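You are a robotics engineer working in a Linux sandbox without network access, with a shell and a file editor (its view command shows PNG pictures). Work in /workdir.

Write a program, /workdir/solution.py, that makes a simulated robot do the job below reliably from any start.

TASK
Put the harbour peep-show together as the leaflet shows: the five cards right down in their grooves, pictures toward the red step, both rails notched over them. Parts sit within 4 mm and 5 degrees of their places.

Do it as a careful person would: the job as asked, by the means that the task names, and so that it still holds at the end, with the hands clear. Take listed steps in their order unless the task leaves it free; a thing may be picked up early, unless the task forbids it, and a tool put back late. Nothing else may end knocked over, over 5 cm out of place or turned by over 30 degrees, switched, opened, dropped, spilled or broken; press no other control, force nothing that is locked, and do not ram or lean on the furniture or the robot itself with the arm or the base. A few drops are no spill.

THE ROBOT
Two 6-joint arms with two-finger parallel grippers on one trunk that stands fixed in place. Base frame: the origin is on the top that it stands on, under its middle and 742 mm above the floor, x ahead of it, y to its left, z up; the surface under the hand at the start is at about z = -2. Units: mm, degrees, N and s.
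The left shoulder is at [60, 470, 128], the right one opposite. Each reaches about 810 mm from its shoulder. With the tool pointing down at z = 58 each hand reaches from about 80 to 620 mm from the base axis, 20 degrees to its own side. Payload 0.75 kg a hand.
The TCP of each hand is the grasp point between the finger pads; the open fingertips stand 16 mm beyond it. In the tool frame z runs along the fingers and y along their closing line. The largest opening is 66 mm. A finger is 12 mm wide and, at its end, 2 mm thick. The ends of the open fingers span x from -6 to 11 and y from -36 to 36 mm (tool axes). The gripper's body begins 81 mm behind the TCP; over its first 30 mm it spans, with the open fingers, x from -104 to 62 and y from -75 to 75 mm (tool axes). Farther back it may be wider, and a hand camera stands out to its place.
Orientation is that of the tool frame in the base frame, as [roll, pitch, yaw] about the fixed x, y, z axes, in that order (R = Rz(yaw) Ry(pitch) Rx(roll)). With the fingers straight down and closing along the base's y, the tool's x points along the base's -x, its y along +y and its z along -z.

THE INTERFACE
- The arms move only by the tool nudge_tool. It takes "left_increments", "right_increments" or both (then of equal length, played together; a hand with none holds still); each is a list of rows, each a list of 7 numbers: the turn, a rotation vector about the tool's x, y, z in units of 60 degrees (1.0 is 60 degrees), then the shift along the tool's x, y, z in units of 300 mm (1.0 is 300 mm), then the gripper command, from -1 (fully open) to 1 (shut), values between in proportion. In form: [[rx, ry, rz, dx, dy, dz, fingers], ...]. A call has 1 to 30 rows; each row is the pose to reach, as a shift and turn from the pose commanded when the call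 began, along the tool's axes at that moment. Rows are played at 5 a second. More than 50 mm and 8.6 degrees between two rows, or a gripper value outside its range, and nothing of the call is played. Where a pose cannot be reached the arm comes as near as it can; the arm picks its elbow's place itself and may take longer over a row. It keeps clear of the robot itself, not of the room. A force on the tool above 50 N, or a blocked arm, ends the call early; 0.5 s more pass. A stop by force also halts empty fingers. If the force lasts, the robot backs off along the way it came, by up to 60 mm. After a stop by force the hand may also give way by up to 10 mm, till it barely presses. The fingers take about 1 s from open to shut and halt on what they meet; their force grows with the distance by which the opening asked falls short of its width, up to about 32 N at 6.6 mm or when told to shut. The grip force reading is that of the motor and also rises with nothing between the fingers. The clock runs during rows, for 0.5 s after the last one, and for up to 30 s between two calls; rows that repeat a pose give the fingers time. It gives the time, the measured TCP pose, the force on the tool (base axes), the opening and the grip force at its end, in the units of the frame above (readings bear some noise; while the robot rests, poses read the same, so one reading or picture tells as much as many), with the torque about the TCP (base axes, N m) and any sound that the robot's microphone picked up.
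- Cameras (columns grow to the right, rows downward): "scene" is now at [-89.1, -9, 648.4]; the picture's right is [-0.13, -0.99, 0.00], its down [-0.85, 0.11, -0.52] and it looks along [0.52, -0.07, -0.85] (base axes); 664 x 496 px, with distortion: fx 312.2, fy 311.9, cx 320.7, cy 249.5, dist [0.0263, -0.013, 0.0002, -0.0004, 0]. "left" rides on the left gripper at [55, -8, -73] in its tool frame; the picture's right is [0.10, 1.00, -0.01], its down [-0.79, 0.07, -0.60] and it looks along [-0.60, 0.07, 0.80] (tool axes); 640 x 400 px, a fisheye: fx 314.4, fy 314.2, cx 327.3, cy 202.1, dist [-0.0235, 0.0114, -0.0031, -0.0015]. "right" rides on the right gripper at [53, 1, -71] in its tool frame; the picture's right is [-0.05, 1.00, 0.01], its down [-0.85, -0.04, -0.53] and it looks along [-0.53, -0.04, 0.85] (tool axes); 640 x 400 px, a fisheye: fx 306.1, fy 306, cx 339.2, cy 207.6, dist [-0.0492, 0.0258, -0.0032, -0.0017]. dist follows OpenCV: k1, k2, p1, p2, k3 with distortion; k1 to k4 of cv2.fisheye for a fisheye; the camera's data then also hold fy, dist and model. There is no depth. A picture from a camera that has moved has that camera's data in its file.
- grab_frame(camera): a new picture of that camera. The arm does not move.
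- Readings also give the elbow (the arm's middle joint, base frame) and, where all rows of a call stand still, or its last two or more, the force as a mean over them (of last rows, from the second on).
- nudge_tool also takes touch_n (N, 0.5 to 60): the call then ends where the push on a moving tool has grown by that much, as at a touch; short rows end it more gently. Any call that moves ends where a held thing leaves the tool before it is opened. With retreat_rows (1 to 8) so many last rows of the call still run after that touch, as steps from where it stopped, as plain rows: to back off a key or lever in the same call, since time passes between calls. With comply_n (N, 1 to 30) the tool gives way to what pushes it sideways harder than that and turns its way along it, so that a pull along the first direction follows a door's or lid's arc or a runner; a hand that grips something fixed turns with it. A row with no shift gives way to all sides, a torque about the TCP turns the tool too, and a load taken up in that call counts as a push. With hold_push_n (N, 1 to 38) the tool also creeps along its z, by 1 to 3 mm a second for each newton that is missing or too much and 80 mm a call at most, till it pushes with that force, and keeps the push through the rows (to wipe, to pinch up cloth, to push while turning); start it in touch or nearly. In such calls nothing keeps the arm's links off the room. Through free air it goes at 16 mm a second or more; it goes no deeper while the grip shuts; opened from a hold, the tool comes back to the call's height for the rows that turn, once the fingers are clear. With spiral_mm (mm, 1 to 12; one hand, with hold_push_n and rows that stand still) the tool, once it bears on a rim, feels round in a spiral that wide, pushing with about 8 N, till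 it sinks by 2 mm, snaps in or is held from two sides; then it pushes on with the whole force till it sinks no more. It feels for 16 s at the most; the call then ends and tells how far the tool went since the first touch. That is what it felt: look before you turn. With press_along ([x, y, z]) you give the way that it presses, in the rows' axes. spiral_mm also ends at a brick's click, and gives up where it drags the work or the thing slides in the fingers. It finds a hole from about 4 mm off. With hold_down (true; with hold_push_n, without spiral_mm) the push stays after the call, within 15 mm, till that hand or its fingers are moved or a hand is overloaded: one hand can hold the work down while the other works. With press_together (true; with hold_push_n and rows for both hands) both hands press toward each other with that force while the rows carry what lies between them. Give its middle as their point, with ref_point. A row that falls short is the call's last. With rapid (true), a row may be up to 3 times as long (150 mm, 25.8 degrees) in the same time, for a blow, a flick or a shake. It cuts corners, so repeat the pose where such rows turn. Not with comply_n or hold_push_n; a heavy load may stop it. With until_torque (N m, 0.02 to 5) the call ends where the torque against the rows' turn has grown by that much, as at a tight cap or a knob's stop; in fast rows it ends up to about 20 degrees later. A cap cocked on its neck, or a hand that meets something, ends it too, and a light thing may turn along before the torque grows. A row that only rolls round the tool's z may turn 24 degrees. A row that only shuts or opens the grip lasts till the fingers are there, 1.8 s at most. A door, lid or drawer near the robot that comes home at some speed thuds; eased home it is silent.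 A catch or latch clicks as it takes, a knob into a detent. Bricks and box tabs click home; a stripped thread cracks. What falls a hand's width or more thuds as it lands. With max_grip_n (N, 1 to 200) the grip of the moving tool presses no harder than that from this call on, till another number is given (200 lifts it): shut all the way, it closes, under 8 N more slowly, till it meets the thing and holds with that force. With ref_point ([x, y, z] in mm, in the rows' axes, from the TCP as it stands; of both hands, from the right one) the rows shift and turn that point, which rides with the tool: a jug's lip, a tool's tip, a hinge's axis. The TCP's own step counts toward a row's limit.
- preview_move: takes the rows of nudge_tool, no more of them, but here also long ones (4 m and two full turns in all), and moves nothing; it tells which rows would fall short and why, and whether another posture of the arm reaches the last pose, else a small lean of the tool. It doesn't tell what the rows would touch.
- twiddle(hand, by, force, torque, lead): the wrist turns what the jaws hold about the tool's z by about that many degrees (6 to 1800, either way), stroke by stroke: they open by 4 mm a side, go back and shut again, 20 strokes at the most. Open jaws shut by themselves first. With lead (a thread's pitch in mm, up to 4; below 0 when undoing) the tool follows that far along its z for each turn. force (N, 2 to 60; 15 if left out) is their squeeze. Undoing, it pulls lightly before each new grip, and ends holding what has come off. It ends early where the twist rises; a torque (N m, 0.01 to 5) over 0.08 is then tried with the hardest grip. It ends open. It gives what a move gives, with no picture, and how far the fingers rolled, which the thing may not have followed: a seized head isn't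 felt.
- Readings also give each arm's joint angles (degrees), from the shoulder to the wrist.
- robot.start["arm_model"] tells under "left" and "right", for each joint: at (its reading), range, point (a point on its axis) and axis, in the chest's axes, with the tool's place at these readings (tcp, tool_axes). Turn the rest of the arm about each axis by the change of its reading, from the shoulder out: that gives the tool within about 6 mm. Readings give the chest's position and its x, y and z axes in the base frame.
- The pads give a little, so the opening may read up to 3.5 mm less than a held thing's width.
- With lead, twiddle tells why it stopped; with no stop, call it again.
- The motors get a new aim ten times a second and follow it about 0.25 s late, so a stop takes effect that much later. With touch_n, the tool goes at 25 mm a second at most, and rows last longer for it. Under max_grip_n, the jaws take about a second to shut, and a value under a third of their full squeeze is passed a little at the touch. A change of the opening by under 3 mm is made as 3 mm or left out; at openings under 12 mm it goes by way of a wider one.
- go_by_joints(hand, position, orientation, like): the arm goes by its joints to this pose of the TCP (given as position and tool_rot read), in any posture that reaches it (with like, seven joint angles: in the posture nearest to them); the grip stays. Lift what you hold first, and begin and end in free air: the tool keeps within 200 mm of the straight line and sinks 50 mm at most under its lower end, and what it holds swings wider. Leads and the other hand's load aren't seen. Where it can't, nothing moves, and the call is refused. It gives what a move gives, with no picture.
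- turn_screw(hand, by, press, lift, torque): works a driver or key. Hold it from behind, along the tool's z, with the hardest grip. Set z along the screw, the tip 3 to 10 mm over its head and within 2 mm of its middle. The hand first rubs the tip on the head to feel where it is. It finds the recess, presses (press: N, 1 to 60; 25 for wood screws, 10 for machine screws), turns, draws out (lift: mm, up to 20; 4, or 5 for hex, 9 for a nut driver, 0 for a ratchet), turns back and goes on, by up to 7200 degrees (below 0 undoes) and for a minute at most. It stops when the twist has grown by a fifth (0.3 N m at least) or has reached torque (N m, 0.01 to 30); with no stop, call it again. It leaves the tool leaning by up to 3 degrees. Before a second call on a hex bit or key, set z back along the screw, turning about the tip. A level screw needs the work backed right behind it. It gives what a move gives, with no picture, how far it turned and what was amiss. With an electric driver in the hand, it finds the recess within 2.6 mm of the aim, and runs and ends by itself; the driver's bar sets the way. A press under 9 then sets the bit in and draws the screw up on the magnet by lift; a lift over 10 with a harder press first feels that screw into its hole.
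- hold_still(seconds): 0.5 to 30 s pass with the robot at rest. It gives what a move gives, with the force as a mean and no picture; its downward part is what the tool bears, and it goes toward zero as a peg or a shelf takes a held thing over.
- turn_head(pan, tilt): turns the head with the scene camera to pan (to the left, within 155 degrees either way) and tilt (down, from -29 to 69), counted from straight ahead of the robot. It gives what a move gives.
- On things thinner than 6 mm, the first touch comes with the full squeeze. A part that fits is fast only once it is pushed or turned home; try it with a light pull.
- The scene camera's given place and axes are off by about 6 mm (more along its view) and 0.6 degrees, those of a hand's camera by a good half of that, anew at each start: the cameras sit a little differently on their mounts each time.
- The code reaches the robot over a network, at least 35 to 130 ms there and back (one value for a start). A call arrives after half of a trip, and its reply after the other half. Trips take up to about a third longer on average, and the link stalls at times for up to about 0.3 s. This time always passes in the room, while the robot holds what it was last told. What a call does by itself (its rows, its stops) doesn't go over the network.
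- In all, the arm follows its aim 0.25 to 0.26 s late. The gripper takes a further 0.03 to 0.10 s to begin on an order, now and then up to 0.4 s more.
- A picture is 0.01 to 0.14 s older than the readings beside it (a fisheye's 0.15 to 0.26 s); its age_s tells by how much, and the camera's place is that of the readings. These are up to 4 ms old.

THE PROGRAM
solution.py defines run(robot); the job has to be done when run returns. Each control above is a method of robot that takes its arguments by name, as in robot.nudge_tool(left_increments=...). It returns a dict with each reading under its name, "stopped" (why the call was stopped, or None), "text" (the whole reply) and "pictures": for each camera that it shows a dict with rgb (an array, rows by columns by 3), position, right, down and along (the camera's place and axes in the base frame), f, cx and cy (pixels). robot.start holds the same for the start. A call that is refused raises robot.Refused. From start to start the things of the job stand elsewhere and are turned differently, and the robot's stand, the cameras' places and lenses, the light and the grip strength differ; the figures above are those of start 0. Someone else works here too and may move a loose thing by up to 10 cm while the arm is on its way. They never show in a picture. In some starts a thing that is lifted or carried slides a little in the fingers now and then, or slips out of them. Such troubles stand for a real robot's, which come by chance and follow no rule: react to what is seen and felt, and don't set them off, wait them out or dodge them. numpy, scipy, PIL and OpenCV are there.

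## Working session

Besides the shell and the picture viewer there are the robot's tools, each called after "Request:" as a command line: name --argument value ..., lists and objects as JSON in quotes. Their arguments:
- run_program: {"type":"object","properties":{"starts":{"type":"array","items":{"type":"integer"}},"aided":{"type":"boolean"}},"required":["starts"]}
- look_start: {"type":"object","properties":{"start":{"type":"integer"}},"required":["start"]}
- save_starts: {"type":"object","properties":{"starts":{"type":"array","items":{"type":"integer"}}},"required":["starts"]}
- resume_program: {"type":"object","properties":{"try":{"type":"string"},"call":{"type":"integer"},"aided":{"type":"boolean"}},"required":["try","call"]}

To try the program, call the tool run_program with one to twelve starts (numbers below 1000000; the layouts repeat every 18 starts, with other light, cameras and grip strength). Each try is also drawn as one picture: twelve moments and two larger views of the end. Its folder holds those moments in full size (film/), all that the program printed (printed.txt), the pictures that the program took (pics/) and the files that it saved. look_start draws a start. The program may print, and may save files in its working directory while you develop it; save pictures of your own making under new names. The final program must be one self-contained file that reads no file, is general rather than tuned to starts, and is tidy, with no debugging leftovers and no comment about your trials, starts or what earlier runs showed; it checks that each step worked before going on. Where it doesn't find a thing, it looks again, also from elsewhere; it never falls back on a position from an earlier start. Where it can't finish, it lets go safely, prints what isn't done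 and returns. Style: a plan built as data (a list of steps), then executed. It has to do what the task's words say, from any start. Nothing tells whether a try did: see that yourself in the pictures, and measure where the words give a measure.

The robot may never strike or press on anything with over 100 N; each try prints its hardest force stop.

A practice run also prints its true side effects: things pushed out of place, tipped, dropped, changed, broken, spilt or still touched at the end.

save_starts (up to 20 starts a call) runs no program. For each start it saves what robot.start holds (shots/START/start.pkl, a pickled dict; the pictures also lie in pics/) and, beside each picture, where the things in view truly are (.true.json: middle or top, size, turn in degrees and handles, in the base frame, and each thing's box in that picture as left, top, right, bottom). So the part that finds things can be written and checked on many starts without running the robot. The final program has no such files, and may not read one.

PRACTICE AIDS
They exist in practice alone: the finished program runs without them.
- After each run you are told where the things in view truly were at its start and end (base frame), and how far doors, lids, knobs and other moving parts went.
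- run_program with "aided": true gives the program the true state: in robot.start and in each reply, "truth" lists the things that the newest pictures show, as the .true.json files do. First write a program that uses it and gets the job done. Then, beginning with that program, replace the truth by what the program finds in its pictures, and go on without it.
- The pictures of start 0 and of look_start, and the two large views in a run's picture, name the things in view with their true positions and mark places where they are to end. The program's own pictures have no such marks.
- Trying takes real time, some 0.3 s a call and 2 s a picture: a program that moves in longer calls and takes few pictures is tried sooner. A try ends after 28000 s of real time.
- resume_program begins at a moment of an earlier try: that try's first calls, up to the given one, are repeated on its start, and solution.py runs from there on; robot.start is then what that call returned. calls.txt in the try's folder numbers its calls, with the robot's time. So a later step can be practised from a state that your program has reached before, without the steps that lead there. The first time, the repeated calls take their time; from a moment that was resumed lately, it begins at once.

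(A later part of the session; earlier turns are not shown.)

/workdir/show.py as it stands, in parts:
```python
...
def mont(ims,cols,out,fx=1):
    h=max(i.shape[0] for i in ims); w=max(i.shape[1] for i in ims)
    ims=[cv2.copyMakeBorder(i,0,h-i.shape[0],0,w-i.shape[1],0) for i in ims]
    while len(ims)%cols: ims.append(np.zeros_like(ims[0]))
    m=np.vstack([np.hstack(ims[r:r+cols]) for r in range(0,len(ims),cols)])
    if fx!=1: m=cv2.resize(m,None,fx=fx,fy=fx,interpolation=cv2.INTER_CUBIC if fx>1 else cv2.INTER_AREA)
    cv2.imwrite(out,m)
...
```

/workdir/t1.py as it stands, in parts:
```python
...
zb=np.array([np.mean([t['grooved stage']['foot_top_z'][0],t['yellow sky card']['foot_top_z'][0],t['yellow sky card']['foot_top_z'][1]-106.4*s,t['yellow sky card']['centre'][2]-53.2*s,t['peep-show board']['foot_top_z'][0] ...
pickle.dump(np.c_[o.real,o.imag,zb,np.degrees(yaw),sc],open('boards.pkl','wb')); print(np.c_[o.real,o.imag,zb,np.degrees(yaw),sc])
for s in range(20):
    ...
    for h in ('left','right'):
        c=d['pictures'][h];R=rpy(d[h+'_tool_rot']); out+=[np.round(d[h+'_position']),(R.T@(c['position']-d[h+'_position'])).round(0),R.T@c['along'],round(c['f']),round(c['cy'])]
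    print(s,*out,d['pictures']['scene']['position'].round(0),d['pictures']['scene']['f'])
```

View /workdir/v/a.png

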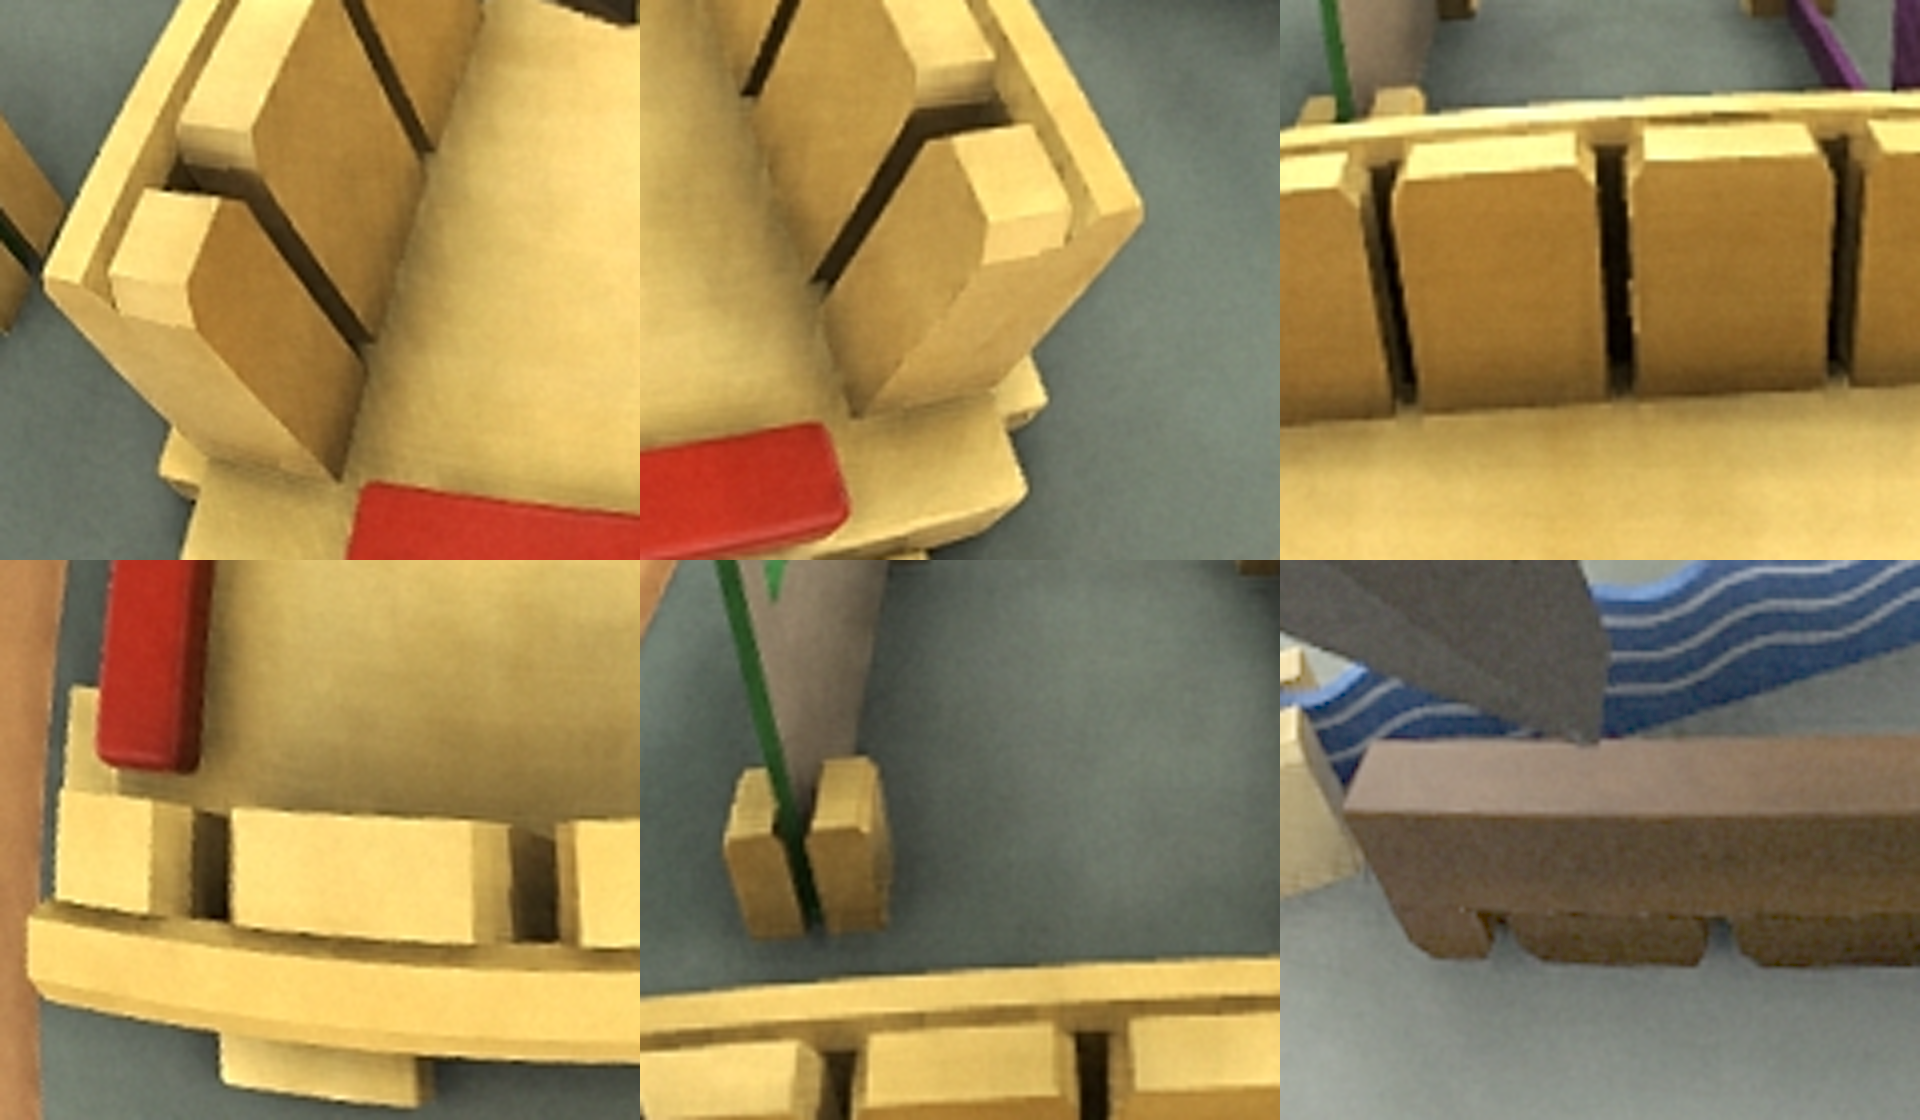

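```bash
cd /workdir; mkdir -p src; cat > src/a_geometry.py <<'E'
import cv2
import numpy as np
from scipy.spatial import ConvexHull
from scipy.spatial.transform import Rotation


# ---------------------------------------------------------------- poses

def frame(shift=(0, 0, 0), rotation=None):
    """A pose as a 4 x 4 matrix."""
    pose = np.eye(4)
    pose[:3, 3] = shift
    if rotation is not None:
        pose[:3, :3] = rotation
    return pose


def rotation_of(vector):
    return cv2.Rodrigues(np.asarray(vector, float))[0]


def vector_of(pose):
    return Rotation.from_matrix(pose[:3, :3]).as_rotvec()


def turn(axis, degrees):
    return frame(rotation=rotation_of(np.eye(3)["xyz".index(axis)] * np.radians(degrees)))


def inverse(pose):
    return frame(-pose[:3, :3].T @ pose[:3, 3], pose[:3, :3].T)


def carry(pose, points):
    return np.asarray(points, float) @ pose[:3, :3].T + pose[:3, 3]


def between(a, b, share):
    turned = rotation_of(share * vector_of(inverse(a) @ b))
    return frame(a[:3, 3] + share * (b[:3, 3] - a[:3, 3]), a[:3, :3] @ turned)


def apart(a, b):
    """Millimetres and degrees between two poses."""
    step = inverse(a) @ b
    return np.linalg.norm(step[:3, 3]), np.degrees(np.linalg.norm(vector_of(step)))


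def unit(vectors):
    return vectors / (np.linalg.norm(vectors, axis=-1, keepdims=True) + 1e-9)


# ---------------------------------------------------------------- solids

def box(x, y, z):
    return [(a, b, c) for a in x for b in y for c in z]


def bevelled(x, y, z, dx=0.0, dy=0.0, dz=3.0):
    """A box whose end at z[1] is narrowed by chamfers."""
    shoulder = z[1] - np.copysign(dz, z[1] - z[0])
    x, y = sorted(x), sorted(y)
    return box(x, y, (z[0], shoulder)) + box((x[0] + dx, x[1] - dx), (y[0] + dy, y[1] - dy), z[1:])


class Shape:
    """Convex solids, each with a material, and points spread along their edges."""

    def __init__(self, solids, spacing=3.0):
        self.materials = np.array([MATERIALS.index(material) for _, material in solids])
        self.corners = np.vstack([corners for corners, _ in solids])
        self.solids, points, tangents, owners = [], [], [], []
        for index, (corners, _) in enumerate(solids):
            corners = np.unique(np.array(corners, float), axis=0)
            planes = np.unique(ConvexHull(corners).equations.round(6), axis=0)
            self.solids.append((planes, corners))
            on = (abs(corners @ planes[:, :3].T + planes[:, 3]) < 1e-2).astype(int)
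            for i, j in zip(*np.nonzero(np.triu(on @ on.T >= 2, 1))):
                edge = corners[j] - corners[i]
                count = int(np.clip(np.linalg.norm(edge) // spacing, 1, 50))
                points.append(corners[i] + edge * (np.arange(count)[:, None] + 0.5) / count)
                tangents.append(np.tile(unit(edge), (count, 1)))
                owners.append(np.full(count, index))
        self.edges = np.repeat(np.arange(len(points)), [len(p) for p in points])
        self.points, self.tangents, self.owners = np.vstack(points), np.vstack(tangents), np.hstack(owners)

    def cast(self, eye, rays):
        """Distance, material and normal of what each ray meets first."""
        depth = np.full(len(rays), np.inf)
        material = np.zeros(len(rays), int)
        normal = np.zeros((len(rays), 3))
        for (planes, corners), kind in zip(self.solids, self.materials):
            sights = unit(corners - eye)
            middle = unit(sights.mean(0))
            cone = (sights @ middle).min()
            near = np.nonzero(rays @ middle >= (cone if cone > 0 else -1))[0]
            slope = rays[near] @ planes[:, :3].T + 1e-12
            reach = -(planes[:, :3] @ eye + planes[:, 3]) / slope
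            entries = np.where(slope < 0, reach, -np.inf)
            entry, leave = entries.max(1), np.where(slope > 0, reach, np.inf).min(1)
            hit = (entry < leave) & (entry > 0) & (entry < depth[near])
            depth[near[hit]], material[near[hit]] = entry[hit], kind
            normal[near[hit]] = planes[entries[hit].argmax(1), :3]
        return depth, material, normal


# ---------------------------------------------------------------- pictures

class Picture:
    """One picture with its lens; points and rays are in the camera's own axes."""

    def __init__(self, data):
        self.rgb = cv2.GaussianBlur(np.asarray(data["rgb"], np.float32), (0, 0), 0.6)
        axes = np.array([data["right"], data["down"], data["along"]]).T
        self.pose = frame(data["position"], Rotation.from_matrix(axes).as_matrix())
        self.focal = np.array([data["f"], data.get("fy", data["f"])])
        self.centre = np.array([data["cx"], data["cy"]])
        self.dist = np.r_[data.get("dist", ()), np.zeros(5)]
        self.fisheye = data.get("model") == "fisheye"
        self.size = np.array(self.rgb.shape[1::-1])

    def project(self, points):
        x, y, z = np.moveaxis(points, -1, 0)
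        k = self.dist
        if self.fisheye:
            radius = np.hypot(x, y) + 1e-9
            angle = np.minimum(np.arctan2(radius, z), 1.5)
            gain = angle * np.polyval([k[3], k[2], k[1], k[0], 1], angle ** 2) / radius
            u, v = x * gain, y * gain
        else:
            z = np.maximum(z, 0.55 * np.hypot(x, y) + 1e-9)
            x, y = x / z, y / z
            r2 = x * x + y * y
            gain = np.polyval([k[4], k[1], k[0], 1], r2)
            u = x * gain + 2 * k[2] * x * y + k[3] * (r2 + 2 * x * x)
            v = y * gain + k[2] * (r2 + 2 * y * y) + 2 * k[3] * x * y
        return np.stack([u, v], -1) * self.focal + self.centre

    def rays(self, pixels):
        aim = (np.asarray(pixels, float) - self.centre) / self.focal
        flat = aim.copy()
        for _ in range(6):
            radius = np.linalg.norm(flat, axis=-1, keepdims=True) + 1e-9
            angle = radius if self.fisheye else np.arctan(radius)
            rays = np.concatenate([flat * np.sin(angle) / radius, np.cos(angle)], -1)
            flat += aim - (self.project(rays) - self.centre) / self.focal
        return rays

    def shows(self, pixels, margin=3):
        inside = ((pixels > margin) & (pixels < self.size - 1 - margin)).all(-1)
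        return inside & (np.linalg.norm((pixels - self.centre) / self.focal, axis=-1) < (0.98 if self.fisheye else 1.5))

    def colours(self, pixels, image=None):
        image = self.rgb if image is None else image
        flat = np.asarray(pixels, np.float32).reshape(-1, 2)
        grid = np.resize(flat, (len(flat) // 1024 + 1, 1024, 2))
        values = cv2.remap(image, grid, None, cv2.INTER_LINEAR, borderMode=cv2.BORDER_REPLICATE)
        return values.reshape(-1, *image.shape[2:])[:len(flat)].reshape(*np.shape(pixels)[:-1], *image.shape[2:])
E
cat > mdl.py <<'E'
exec(open('src/a_geometry.py').read())
import pickle
np.set_printoptions(precision=2, suppress=True, linewidth=200)
COL=dict(unknown=(0,0,0),robot=(35,35,33),wood=(245,215,115),felt=(112,124,110),ply=(215,160,95),table=(205,140,85),step=(205,45,30),rail=(85,50,28),
  yellow=(250,225,50),green=(70,165,60),red=(215,55,35),blue=(45,95,190),purple=(110,50,125),back=(185,160,130),art=(0,0,0))
MATERIALS=list(COL)
P0=dict(x0=5.,pitch=28.,gap=4.2,wall=77.,tooth=67.,floor=10.,top=47.,cx=3.,cz=3.5,wend=70.,wc=2.5,wcz=3.,out=85.,fx0=-80.,fx1=80.,sx0=-79.,sx1=-69.,sy=60.,sz=16.,
  ca=55.,cb=55.,cw=10.,c0=.5,c1=10.5,ch=8.,hy=66.,hw=9.,hg=2.,hx=12.,hz=24.,hc=2.,hcz=3.,bx=61.,by=0.,
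  yx=161.,yy=-215.,lx=51.,ly=-205.,rx=161.,ry=227.,px=61.,py=200.,gx=-39.,gy=217.6)
def stage_solids(p):
    s=[(box((p['fx0'],p['fx1']),(-p['out'],p['out']),(0,p['floor'])),'wood'),(box((p['sx0'],p['sx1']),(-p['sy'],p['sy']),(p['floor'],p['sz'])),'step')]
    e=[-p['wend']]+[k*p['pitch']+d*p['gap']/2 for k in range(-2,3) for d in (-1,1)]+[p['wend']]; e=np.array(e)+p['x0']
    for d in (-1,1):
        s.append((bevelled((e[0],e[-1]),(d*p['wall'],d*p['out']),(p['floor'],p['top']),dy=p['wc'],dz=p['wcz']),'wood'))
        for a,b in e.reshape(-1,2): s.append((bevelled((a,b),(d*p['tooth'],d*p['wall']),(p['floor'],p['top']),dx=p['cx'],dz=p['cz']),'wood'))
    return s
def holders(p): return dict(yellow=(p['yx'],p['yy']),blue=(p['lx'],p['ly']),red=(p['rx'],p['ry']),purple=(p['px'],p['py']),green=(p['gx'],p['gy']))
def board_solids(p):
    bx=(p['bx']-160,p['bx']+160); by=(p['by']-340,p['by']+340)
    s=[(box(bx,by,(-1,0)),'felt'),(box(bx,by,(-14,-1)),'ply')]
    for a in (-1,1):
        for b in (-1,1):
            s.append((box((a*(80+p['c0']),a*(80+p['c1'])),(b*p['ca']-p['cw'],b*p['ca']+p['cw']),(0,p['ch'])),'wood'))
            s.append((box((b*p['cb']-p['cw'],b*p['cb']+p['cw']),(a*(85+p['c0']),a*(85+p['c1'])),(0,p['ch'])),'wood'))
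            for x,y in holders(p).values():
                s.append((bevelled((x+a*p['hg'],x+a*p['hx']),(y+b*p['hy']-p['hw'],y+b*p['hy']+p['hw']),(0,p['hz']),dx=p['hc'],dz=p['hcz']),'wood'))
    return s
def card_solids(c):
    x=(-1.5,1.5)
    s=[(box(x,(-75,75),(94,107)),c),(box(x,(-47,47),(107,112)),c),(box(x,(-75,75),(0,8)),c)]
    for d in (-1,1): s+=[(box(x,(d*63,d*75),(107,112)),c),(box(x,(d*63,d*75),(8,94)),c)]
    s.append((box(x,(-63,63),(8,94)),'art' if c!='yellow' else c))
    return s
def world_solids(p):
    s=stage_solids(p)+board_solids(p)
    for c,(x,y) in holders(p).items():
        s+=[(np.array(v)+(x,y,0),m) for v,m in card_solids(c)]
    return s
B=pickle.load(open('boards.pkl','rb'))
def board_true(s):
    b=B[s%18]; return frame(b[:3])@turn('z',b[3]+.15), b[4]*.95
RGB=np.array(list(COL.values()),float)
def samples(pic,shape,T):
    """T: camera in the shape's frame"""
    Ti=inverse(T); X=carry(Ti,shape.points); uv=pic.project(X); i=np.nonzero(pic.shows(uv))[0]
    X=X[i];uv=uv[i]; t=pic.project(X+shape.tangents[i]@Ti[:3,:3].T)-uv; ln=np.linalg.norm(t,axis=1); t=unit(t); n=np.c_[-t[:,1],t[:,0]]
    offs=np.array([-1.5,-.05,.05,1.5])
    r=pic.rays(uv[:,None]+n[:,None]*offs[:,None]).reshape(-1,3)@T[:3,:3].T
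    d,m,nr=shape.cast(T[:3,3],r); d=d.reshape(-1,4); m=m.reshape(-1,4); nr=nr.reshape(-1,4,3)
    m[m==0]=MATERIALS.index('table'); nr[np.isinf(d)]=(0,0,1)
    col=RGB[m]*(.68+.32*np.clip(nr[...,2:],0,1))
    ok=(d[:,1:3].min(1)>np.linalg.norm(X,axis=1)-.6)&(np.linalg.norm(col[:,1]-col[:,2],axis=1)>25)&(m!=MATERIALS.index('art')).all(1)
    ok&=(np.linalg.norm(col[:,0]-col[:,1],axis=1)<20)&(np.linalg.norm(col[:,3]-col[:,2],axis=1)<20)&(ln>.15)
    return i[ok],uv[ok],n[ok],col[ok][:,1:3],m[ok][:,1:3],ln[ok]
def overlay(pic,uv,f=2,col=(0,0,255),im=None):
    if im is None: im=cv2.resize(np.clip(pic.rgb[...,::-1],0,255).astype(np.uint8),None,fx=f,fy=f,interpolation=cv2.INTER_CUBIC)
    for u in (uv+.5)*f-.5: cv2.circle(im,(int(u[0]*16),int(u[1]*16)),14,col,-1,cv2.LINE_AA,4)
    return im
def response(pic,uv,n,col):
    # uv [...,N,2]
    a=pic.colours(uv-n*1.);b=pic.colours(uv+n*1.)
    o=np.log(b+15)-np.log(a+15); e=np.log(col[:,1]+15)-np.log(col[:,0]+15)
    cs=(unit(o)*unit(e)).sum(-1); mag=np.linalg.norm(o,axis=-1)/np.linalg.norm(e,axis=-1)
    return np.clip(cs,0,1)**3*np.minimum(mag,.6)
def coarse(pic,shape,T,rng=40):
    i,uv,n,col,m,ln=samples(pic,shape,T); k=np.random.RandomState(0).permutation(len(i))[:500]; uv,n,col=uv[k],n[k],col[k]
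    X=carry(inverse(T),shape.points[i[k]]); best=(0,None)
    keep=pic.rgb; pic.rgb=cv2.GaussianBlur(keep,(0,0),2)
    for rz in np.radians([-3,-1.5,0,1.5,3]):
        W=np.array([(a,b,rz) for a in np.arange(-rng,rng+1,3)/300 for b in np.arange(-rng,rng+1,3)/300])
        R=Rotation.from_rotvec(W).as_matrix()
        s=response(pic,pic.project(X@R),n*3,col).mean(1)
        if s.max()>best[0]: best=(s.max(),R[s.argmax()])
    pic.rgb=keep
    return T@frame(rotation=best[1])
def match(pic,uv,n,col,rng):
    t=np.arange(-rng-2,rng+2.1,.5); prof=pic.colours(uv[:,None]+n[:,None]*t[:,None])
    g=prof[:,4:]-prof[:,:-4]; t=t[2:-2]; e=col[:,1]-col[:,0]
    r=(g*unit(e)[:,None]).sum(-1); cs=r/(np.linalg.norm(g,axis=-1)+1e-6)
    dark=np.minimum(prof[:,4:].max(-1),prof[:,:-4].max(-1))
    pk=(r[:,1:-1]>=r[:,2:])&(r[:,1:-1]>r[:,:-2])&(cs[:,1:-1]>.8)&(r[:,1:-1]>14)
    sc=pk*np.minimum(r[:,1:-1],.6*np.linalg.norm(e,axis=1)[:,None])*np.exp(-.5*(t[1:-1]/(rng*.7))**2)
    j=sc.argmax(1)+1; a=np.arange(len(j)); ok=sc.max(1)>0
    y0,y1,y2=r[a,j-1],r[a,j],r[a,j+1]
    return t[j]+.25*(y0-y2)/np.minimum(y0-2*y1+y2,-1e-6)*ok,ok
def fit(pic,shape,T,rngs=(10,8,6,4,3,2),use=None):
    for rng in rngs:
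        i,uv,n,col,m,ln=samples(pic,shape,T); d,ok=match(pic,uv,n,col,rng); tot=len(ok)
        if use is not None: ok&=use[i]
        i,n,tg,w0=i[ok],n[ok],(uv+n*d[:,None])[ok],np.minimum(ln[ok],1)
        def res(T): return ((pic.project(carry(inverse(T),shape.points[i]))-tg)*n).sum(1)
        for c in (rng,rng/2,rng/3,rng/4):
            r=res(T); J=np.array([res(T@frame(e[:3],rotation_of(e[3:])))-r for e in np.eye(6)*1e-5]).T/1e-5
            w=w0/(1+(r/max(c,.5))**2); x=-np.linalg.solve(J.T@(J*w[:,None])+np.diag([.1]*3+[1e3]*3),J.T@(w*r)); T=T@frame(x[:3],rotation_of(x[3:]))
    return T,i,n,tg,res(T),tot
E
cat > f1.py <<'E'
from mdl import *; from show import mont; import time
L=pickle.load(open('runs/004_start0/log.pkl','rb'))
sh=Shape(world_solids(P0)); TB,s=board_true(0); print(len(sh.points))
ims=[];out={}
for k,l in enumerate(L):
    pic=Picture(l['pic']); T=inverse(TB)@pic.pose; T[:3,3]/=s; t=time.time()
    T1=coarse(pic,sh,T); T2,i,n,tg,r,tot=fit(pic,sh,T1)
    E=T2@inverse(T); out[k]=T2
    print(k,l['cam'],(T2-T)[:3,3]*s,np.degrees(vector_of(E)),tot,'%.2f %.2f'%((abs(r)<1).sum()/tot,time.time()-t))
    if k in (3,9,22,30,40,18): ims.append(overlay(pic,samples(pic,sh,T2)[1],1.5)[::-1,::-1])
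mont(ims,2,'v/a.png'); pickle.dump(out,open('poses.pkl','wb'))
E
python3 f1.py
```

```text
10800
0 scene [-3.2  -4.89  2.21] [-0.65 -0.7  -0.24] 1107 0.58 0.90
1 right [ 5.08 -3.93  5.59] [-0.    1.09 -0.07] 1936 0.31 0.82
2 right [ 7.04 -2.74  3.87] [-0.    1.18  0.13] 1772 0.25 0.73
3 right [ 2.12 -4.65  4.48] [-0.2   0.68 -0.1 ] 1390 0.23 0.76
4 right [ 5.39 -3.46  6.05] [0.23 1.45 0.16] 1650 0.34 0.74
5 right [ 4.94 -0.06  4.41] [-0.03  1.45 -0.11] 1475 0.43 0.70
6 right [ 4.82 -1.91  4.7 ] [ 0.14  1.5  -0.11] 1376 0.34 0.69
7 right [1.47 3.11 1.49] [ 0.    0.72 -0.26] 842 0.34 0.55
8 right [3.05 1.09 1.65] [ 0.1   1.31 -0.17] 938 0.39 0.54
9 right [ 2.04 -0.33  2.33] [ 0.13  0.78 -0.34] 1014 0.26 0.57
10 right [3.78 0.31 4.22] [-0.1   1.31 -0.18] 1443 0.37 0.70
11 right [ 3.54 -2.5   4.41] [-0.27  0.7  -0.02] 1809 0.30 0.83
12 right [-1.41 -1.38  2.93] [-1.4   0.27  0.24] 1407 0.35 0.60
13 right [ 5.09 -4.1   5.83] [-0.05  1.16 -0.01] 1953 0.30 0.83
14 right [ 3.07 -2.08  3.01] [ 0.02  0.61 -0.06] 552 0.32 0.48
15 right [ 2.79 -2.99  2.95] [ 0.05  0.59 -0.21] 686 0.42 0.55
16 right [ 2.46 -2.58  3.26] [-0.31  0.41 -0.17] 909 0.50 0.61
17 right [ 2.14 -3.94  2.37] [-0.48  0.03 -0.43] 523 0.51 0.55
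18 right [ 2.4  -2.07  2.75] [-0.89  0.3  -0.76] 330 0.45 0.45
19 right [ 2.7  -2.9   3.11] [-0.2   0.52  0.09] 1130 0.44 0.60
20 right [ 4.5  -0.86  3.31] [-0.63  0.48 -0.34] 652 0.37 0.51
21 right [ 2.51 -1.34  2.8 ] [-0.17  0.64  0.02] 1360 0.44 0.75
22 right [2.33 0.5  2.71] [ 0.15  1.14 -0.08] 1477 0.44 0.75
23 right [2.43 1.26 1.52] [ 0.49  1.09 -0.11] 1453 0.31 0.76
24 right [ 3.34 -3.39  4.39] [0.04 0.67 0.06] 1025 0.48 0.61
25 right [ 3.23 -3.36  4.43] [0.03 0.66 0.07] 1025 0.47 0.58
26 right [ 3.48 -3.04  4.28] [0.02 0.68 0.1 ] 1020 0.47 0.60
27 right [ 3.54 -3.4   4.23] [0.08 0.7  0.1 ] 1016 0.48 0.63
28 left [-9.72 -2.65  2.31] [ 0.13 -3.77 -2.85] 1727 0.34 0.77
29 left [-9.16 -1.91  2.82] [-0.41 -4.47 -2.95] 1258 0.32 0.64
30 left [-4.37 -4.12  2.53] [-1.06 -4.03 -2.22] 1016 0.44 0.58
31 left [-4.26 -4.56  3.79] [-0.93 -4.09 -3.12] 1029 0.45 0.60
32 left [-2.82 -3.25  0.92] [-1.33 -4.28 -4.67] 915 0.28 0.61
33 left [-4.2  -3.86  3.63] [-0.95 -4.09 -2.74] 1094 0.46 0.61
34 left [-10.04  -2.33   2.71] [ 0.01 -3.88 -2.88] 1734 0.34 0.83
35 left [-15.65  -8.42   8.42] [ 0.57 -4.41 -4.08] 1410 0.33 0.61
36 left [-10.46  -2.04   2.54] [-0.05 -3.95 -2.79] 1730 0.34 0.83
37 left [-6.87  4.38  0.36] [ 0.96 -4.3  -4.93] 366 0.54 0.34
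38 left [-2.25  1.49  3.6 ] [ 0.08 -2.91 -5.14] 920 0.35 0.60
39 left [-8.69  3.49  0.98] [-1.31 -4.66 -5.55] 1380 0.24 0.86
40 left [-13.56  -3.41   2.8 ] [-0.84 -3.31 -5.71] 943 0.28 0.82
41 left [-6.81  0.92  2.24] [-0.83 -4.05 -4.47] 1509 0.23 0.82
42 left [ 5.47 -0.68  6.47] [-0.76 -3.3  -4.27] 1590 0.41 0.87
43 left [ 3.17 -0.63  3.75] [ 0.03 -3.99 -4.24] 1586 0.38 0.82
44 left [2.63 3.31 3.26] [ 0.9  -3.73 -3.98] 1533 0.22 0.82
45 left [-7.32  3.43  0.12] [ 0.62 -4.44 -3.14] 699 0.47 0.48
46 left [-8.44  0.33  0.38] [ 1.06 -4.64 -3.03] 662 0.47 0.48
47 left [-8.66  0.3   0.4 ] [ 1.05 -4.7  -3.03] 661 0.46 0.47
48 left [-8.37  0.77  0.45] [ 0.99 -4.6  -3.01] 667 0.49 0.47
```

View /workdir/v/a.png

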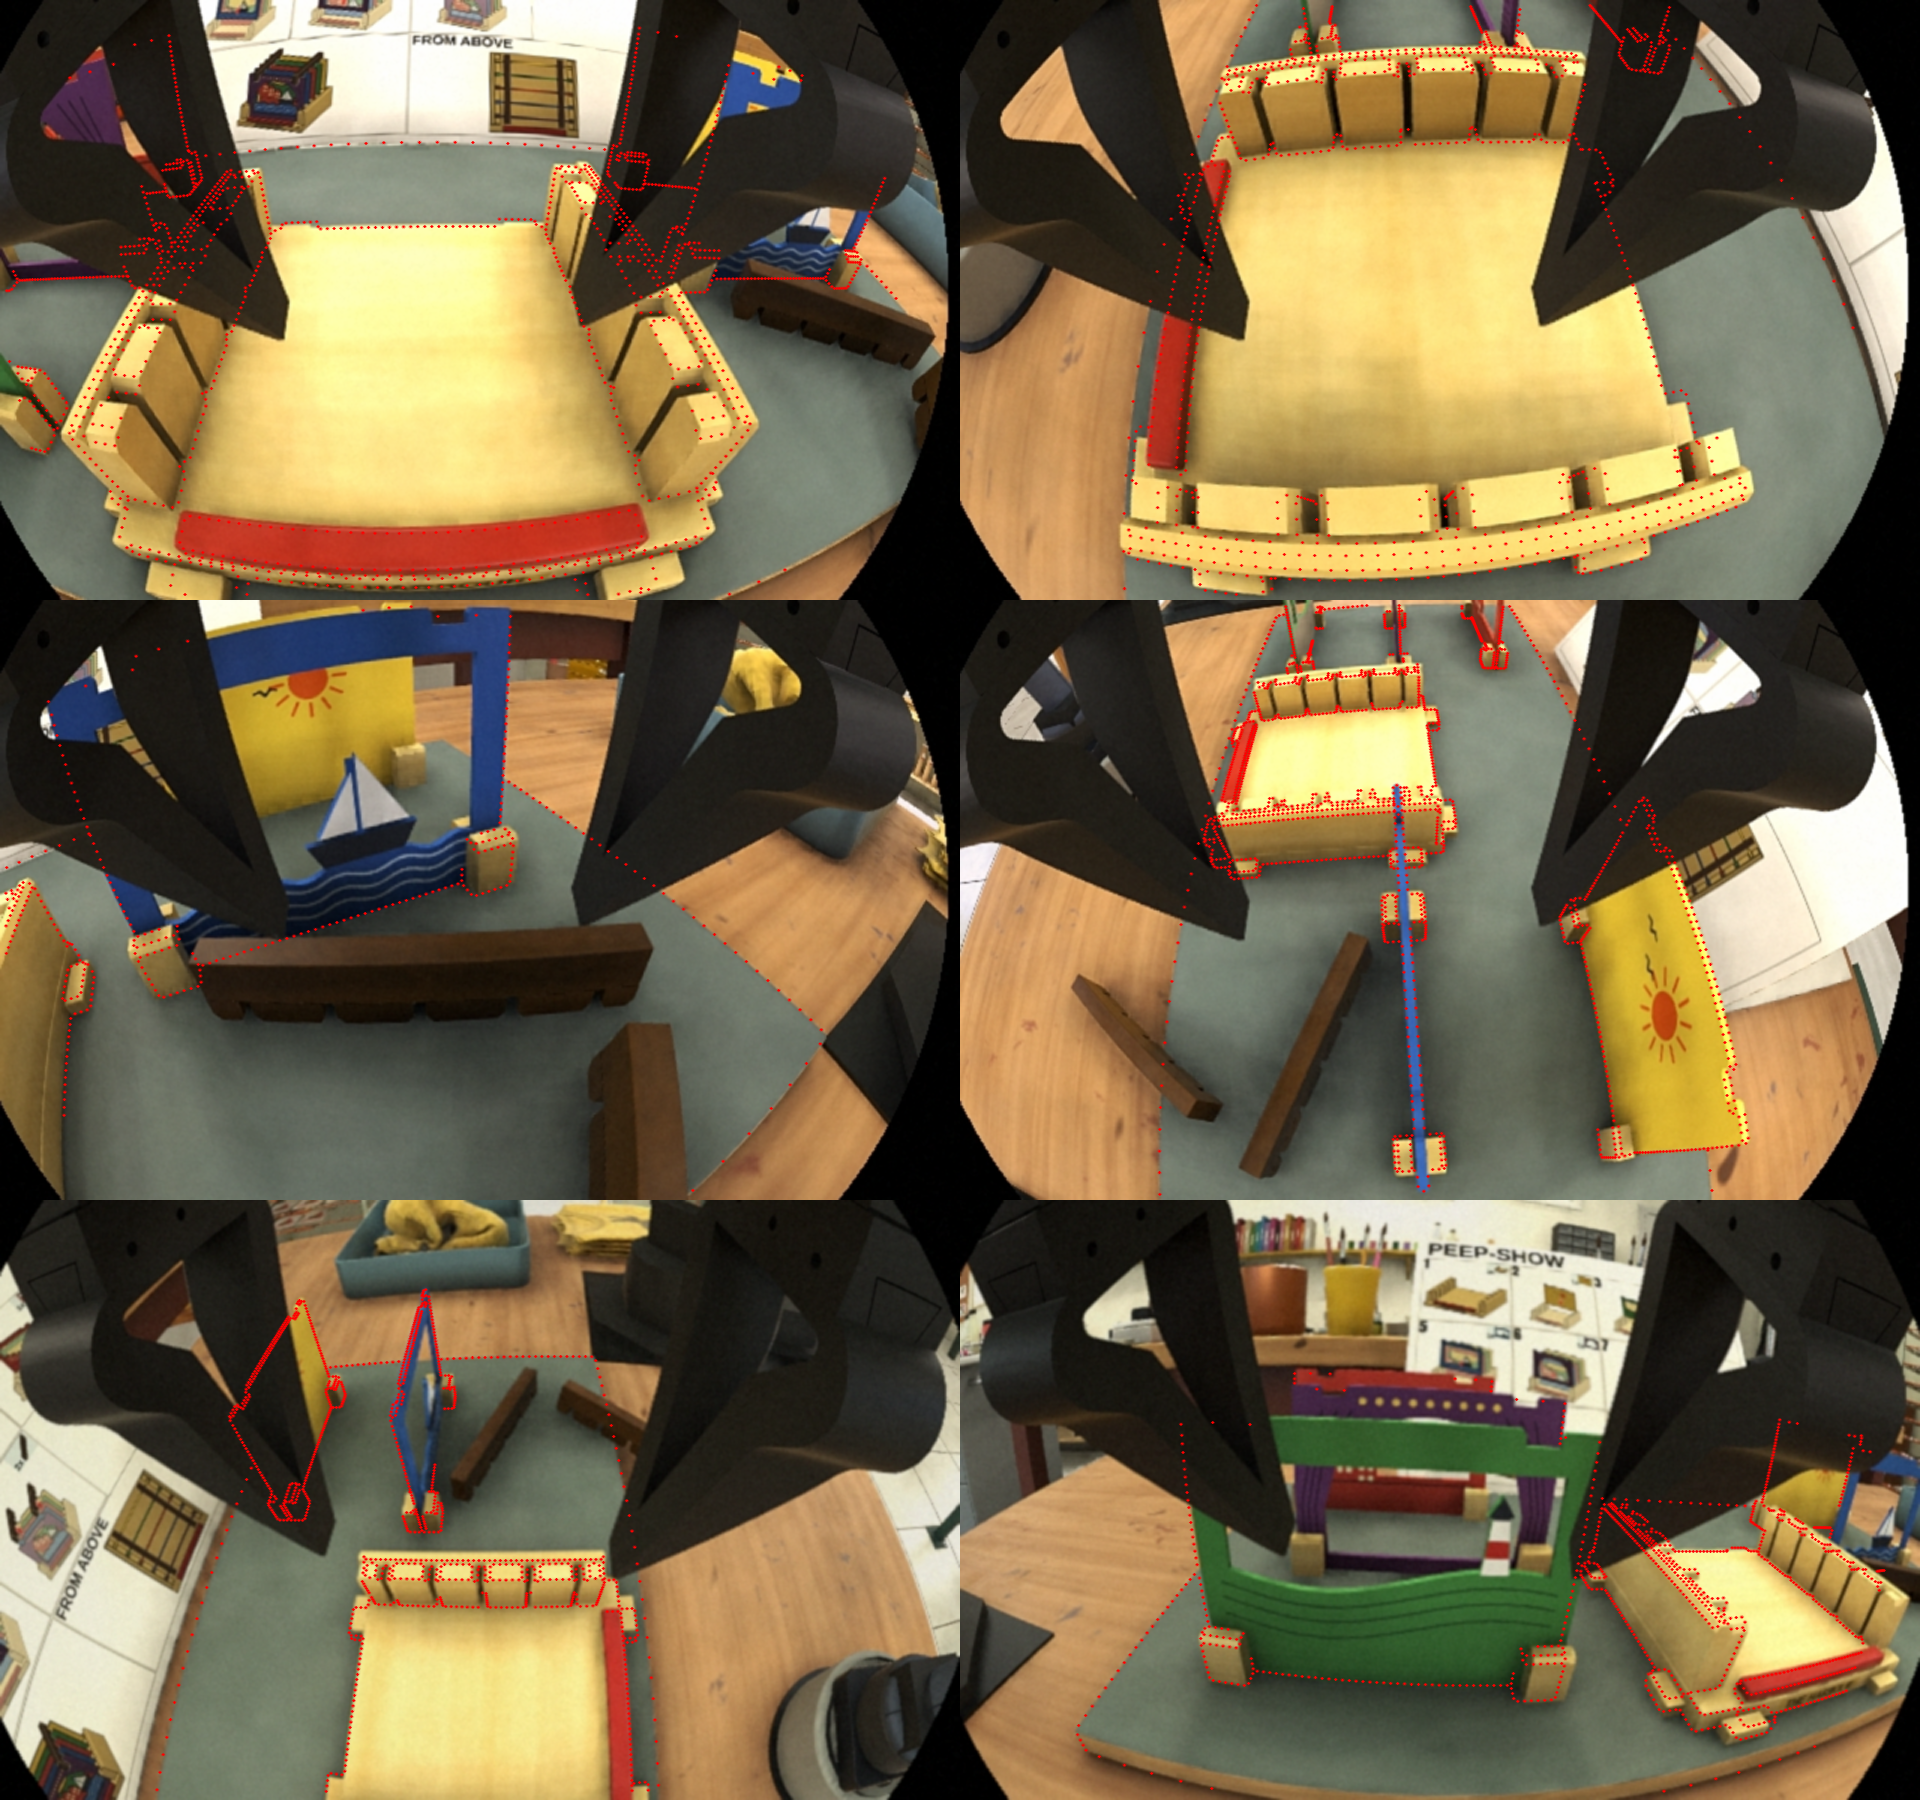

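```bash
cd /workdir; python3 - <<'E'
s=open('mdl.py').read()
s=s.replace("art=(0,0,0))","art=(0,0,0),shade=(85,62,28))")
s=s.replace("    return s\ndef holders","""        for a,b in e[1:-1].reshape(-1,2): s.append((box((a,b),(d*(p['tooth']+.2),d*p['wall']),(p['floor']+2,p['top']-p['cz'])),'shade'))
    return [(np.array(v)+(p['ox'],p['oy'],0),m) for v,m in s]
def holders""")
s=s.replace("P0=dict(","P0=dict(ox=0.,oy=0.,ct=1.5,bar=94.,n0=47.,n1=63.,nz=107.,side=63.,cwid=75.,chei=112.,lyellow=0.,lblue=0.,lred=0.,lpurple=0.,lgreen=0.,dyellow=0.,dblue=0.,dred=0.,dpurple=0.,dgreen=0.,")
s=s.replace("ca=55.,cb=55.,cw=10.","ca=52.,cb=53.,cw=11.").replace("sx1=-69.","sx1=-68.").replace("tooth=67.","tooth=66.")
a=s.index("def card_solids"); b=s.index("B=pickle")
s=s[:a]+"""def card_solids(c,p):
    x=(-p['ct'],p['ct']); W=p['cwid']; H=p['chei']
    low=dict(yellow=p['bar'],green=45,red=20,blue=20,purple=8)[c]
    s=[(box(x,(-W,W),(p['bar'],p['nz'])),c),(box(x,(-p['n0'],p['n0']),(p['nz'],H)),c),(box(x,(-W,W),(0,low)),c)]
    for d in (-1,1): s+=[(box(x,(d*p['n1'],d*W),(p['nz'],H)),c),(box(x,(d*p['side'],d*W),(8,p['bar'])),c)]
    if c!='yellow': s.append((box(x,(-p['side'],p['side']),(low,dict(green=60,red=60,blue=30,purple=p['bar'])[c])),'art'))
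    return s
def world_solids(p):
    s=stage_solids(p)+board_solids(p)
    for c,(x,y) in holders(p).items():
        s+=[(carry(turn('y',p['l'+c]),v)+(x+p['d'+c],y,0),m) for v,m in card_solids(c,p)]
    return s
"""+s[b:]
s=s.replace("&(r[:,1:-1]>14)","&(r[:,1:-1]>14)&(pic.colours(uv[:,None]+n[:,None]*t[1:-1,None],pic.mask)<.5)")
s+='''
def mk(d):
    p=Picture(d); b=cv2.GaussianBlur(p.rgb,(0,0),1); m=((b.max(2)<62)&(b.max(2)-b.min(2)<14)).astype(np.uint8)
    p.mask=cv2.dilate(cv2.morphologyEx(m,cv2.MORPH_OPEN,np.ones((7,7))),np.ones((9,9))).astype(np.float32); return p
'''
open('mdl.py','w').write(s)
E
cat > f2.py <<'E'
from mdl import *; from show import mont
L=pickle.load(open('runs/004_start0/log.pkl','rb')); poses=pickle.load(open('poses.pkl','rb'))
ks=[k for k in range(len(L)) if k not in (25,26,27,46,47,48)]; pics={k:mk(L[k]['pic']) for k in ks}
p=dict(P0); free=[k for k in p if k not in ('bx','by','yy','gy')]
for it,rg in enumerate([(8,6),(5,5),(4,3),(3,2),(2,2)]):
    sol=world_solids(p); sh=Shape(sol); raw=np.vstack([v for v,m in sol]); off=np.cumsum([0]+[len(v) for v,m in sol])
    A=np.zeros((len(sh.points),2),int); f=np.zeros(len(A))
    for e in np.unique(sh.edges):
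        j=np.nonzero(sh.edges==e)[0]; o=sh.owners[j[0]]; v=raw[off[o]:off[o+1]]-sh.points[j[0]]; t=sh.tangents[j[0]]
        on=np.nonzero(np.linalg.norm(np.cross(v,t),axis=1)<.01)[0]; on=on[np.argsort(v[on]@t)][[0,-1]]+off[o]
        A[j]=on; f[j]=(sh.points[j]-raw[on[0]])@t/((raw[on[1]]-raw[on[0]])@t)
    D=np.array([np.vstack([v for v,m in world_solids({**p,k:p[k]+.01})])-raw for k in free])/.01
    D=D[:,A[:,0]]*(1-f[:,None])+D[:,A[:,1]]*f[:,None]
    H=np.eye(len(free))*2; g=np.zeros(len(free)); q=[]
    for k in ks:
        pic=pics[k]; T,i,n,tg,r,tot=fit(pic,sh,poses[k],rg); poses[k]=T
        def res(T,d=0): return ((pic.project(carry(inverse(T),sh.points[i]+d))-tg)*n).sum(1)
        J=np.array([res(T@frame(e[:3],rotation_of(e[3:])))-r for e in np.eye(6)*1e-5]).T/1e-5
        JX=np.array([res(T,e)-r for e in np.eye(3)*1e-3]).T/1e-3; K=np.einsum('pnk,nk->np',D[:,i],JX)
        w=np.sqrt(1/(1+(r/(rg[1]/3))**2)); J*=w[:,None];K*=w[:,None]; Q=np.linalg.qr(J)[0]; K=K-Q@(Q.T@K)
        H+=K.T@K; g+=K.T@(r*w); q.append(np.median(abs(r)))
    x=-np.linalg.solve(H,g)
    for k,d in zip(free,x): p[k]+=d*1.2
    print(it,np.mean(q))
print({k:round(float(v),1) for k,v in p.items()}); pickle.dump(p,open('params.pkl','wb')); pickle.dump(poses,open('poses2.pkl','wb'))
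sh=Shape(world_solids(p),1.5)
mont([overlay(pics[k],samples(pics[k],sh,poses[k])[1],1.5)[::-1,::-1] for k in (3,9,18,40)],2,'v/a.png')
E
time python3 f2.py
```

```text
0 0.8953595867428056
1 0.3277761354136313
2 0.277762789154745
3 0.2553898685268407
4 0.2521764214232141
{'ox': 0.1, 'oy': 0.9, 'ct': 1.6, 'bar': 96.1, 'n0': 45.3, 'n1': 59.0, 'nz': 105.9, 'side': 62.4, 'cwid': 75.2, 'chei': 112.0, 'lyellow': 0.2, 'lblue': -0.0, 'lred': -0.1, 'lpurple': -1.7, 'lgreen': -0.2, 'dyellow': -0.1, 'dblue': 0.2, 'dred': 0.2, 'dpurple': 0.5, 'dgreen': -0.4, 'x0': 5.9, 'pitch': 28.1, 'gap': 3.6, 'wall': 76.1, 'tooth': 66.1, 'floor': 11.4, 'top': 46.3, 'cx': 2.1, 'cz': 3.6, 'wend': 72.3, 'wc': 2.1, 'wcz': 2.7, 'out': 85.7, 'fx0': -80.7, 'fx1': 79.9, 'sx0': -78.9, 'sx1': -68.1, 'sy': 59.8, 'sz': 18.0, 'ca': 60.7, 'cb': 56.3, 'cw': 11.9, 'c0': 1.4, 'c1': 11.2, 'ch': 6.2, 'hy': 68.3, 'hw': 9.2, 'hg': 2.5, 'hx': 11.9, 'hz': 22.7, 'hc': -0.2, 'hcz': 2.2, 'bx': 61.0, 'by': 0.0, 'yx': 161.2, 'yy': -215.0, 'lx': 51.1, 'ly': -205.4, 'rx': 161.5, 'ry': 227.1, 'px': 61.1, 'py': 202.1, 'gx': -39.3, 'gy': 217.6}
real	0m29.569s
user	0m46.900s
sys	0m0.355s
```

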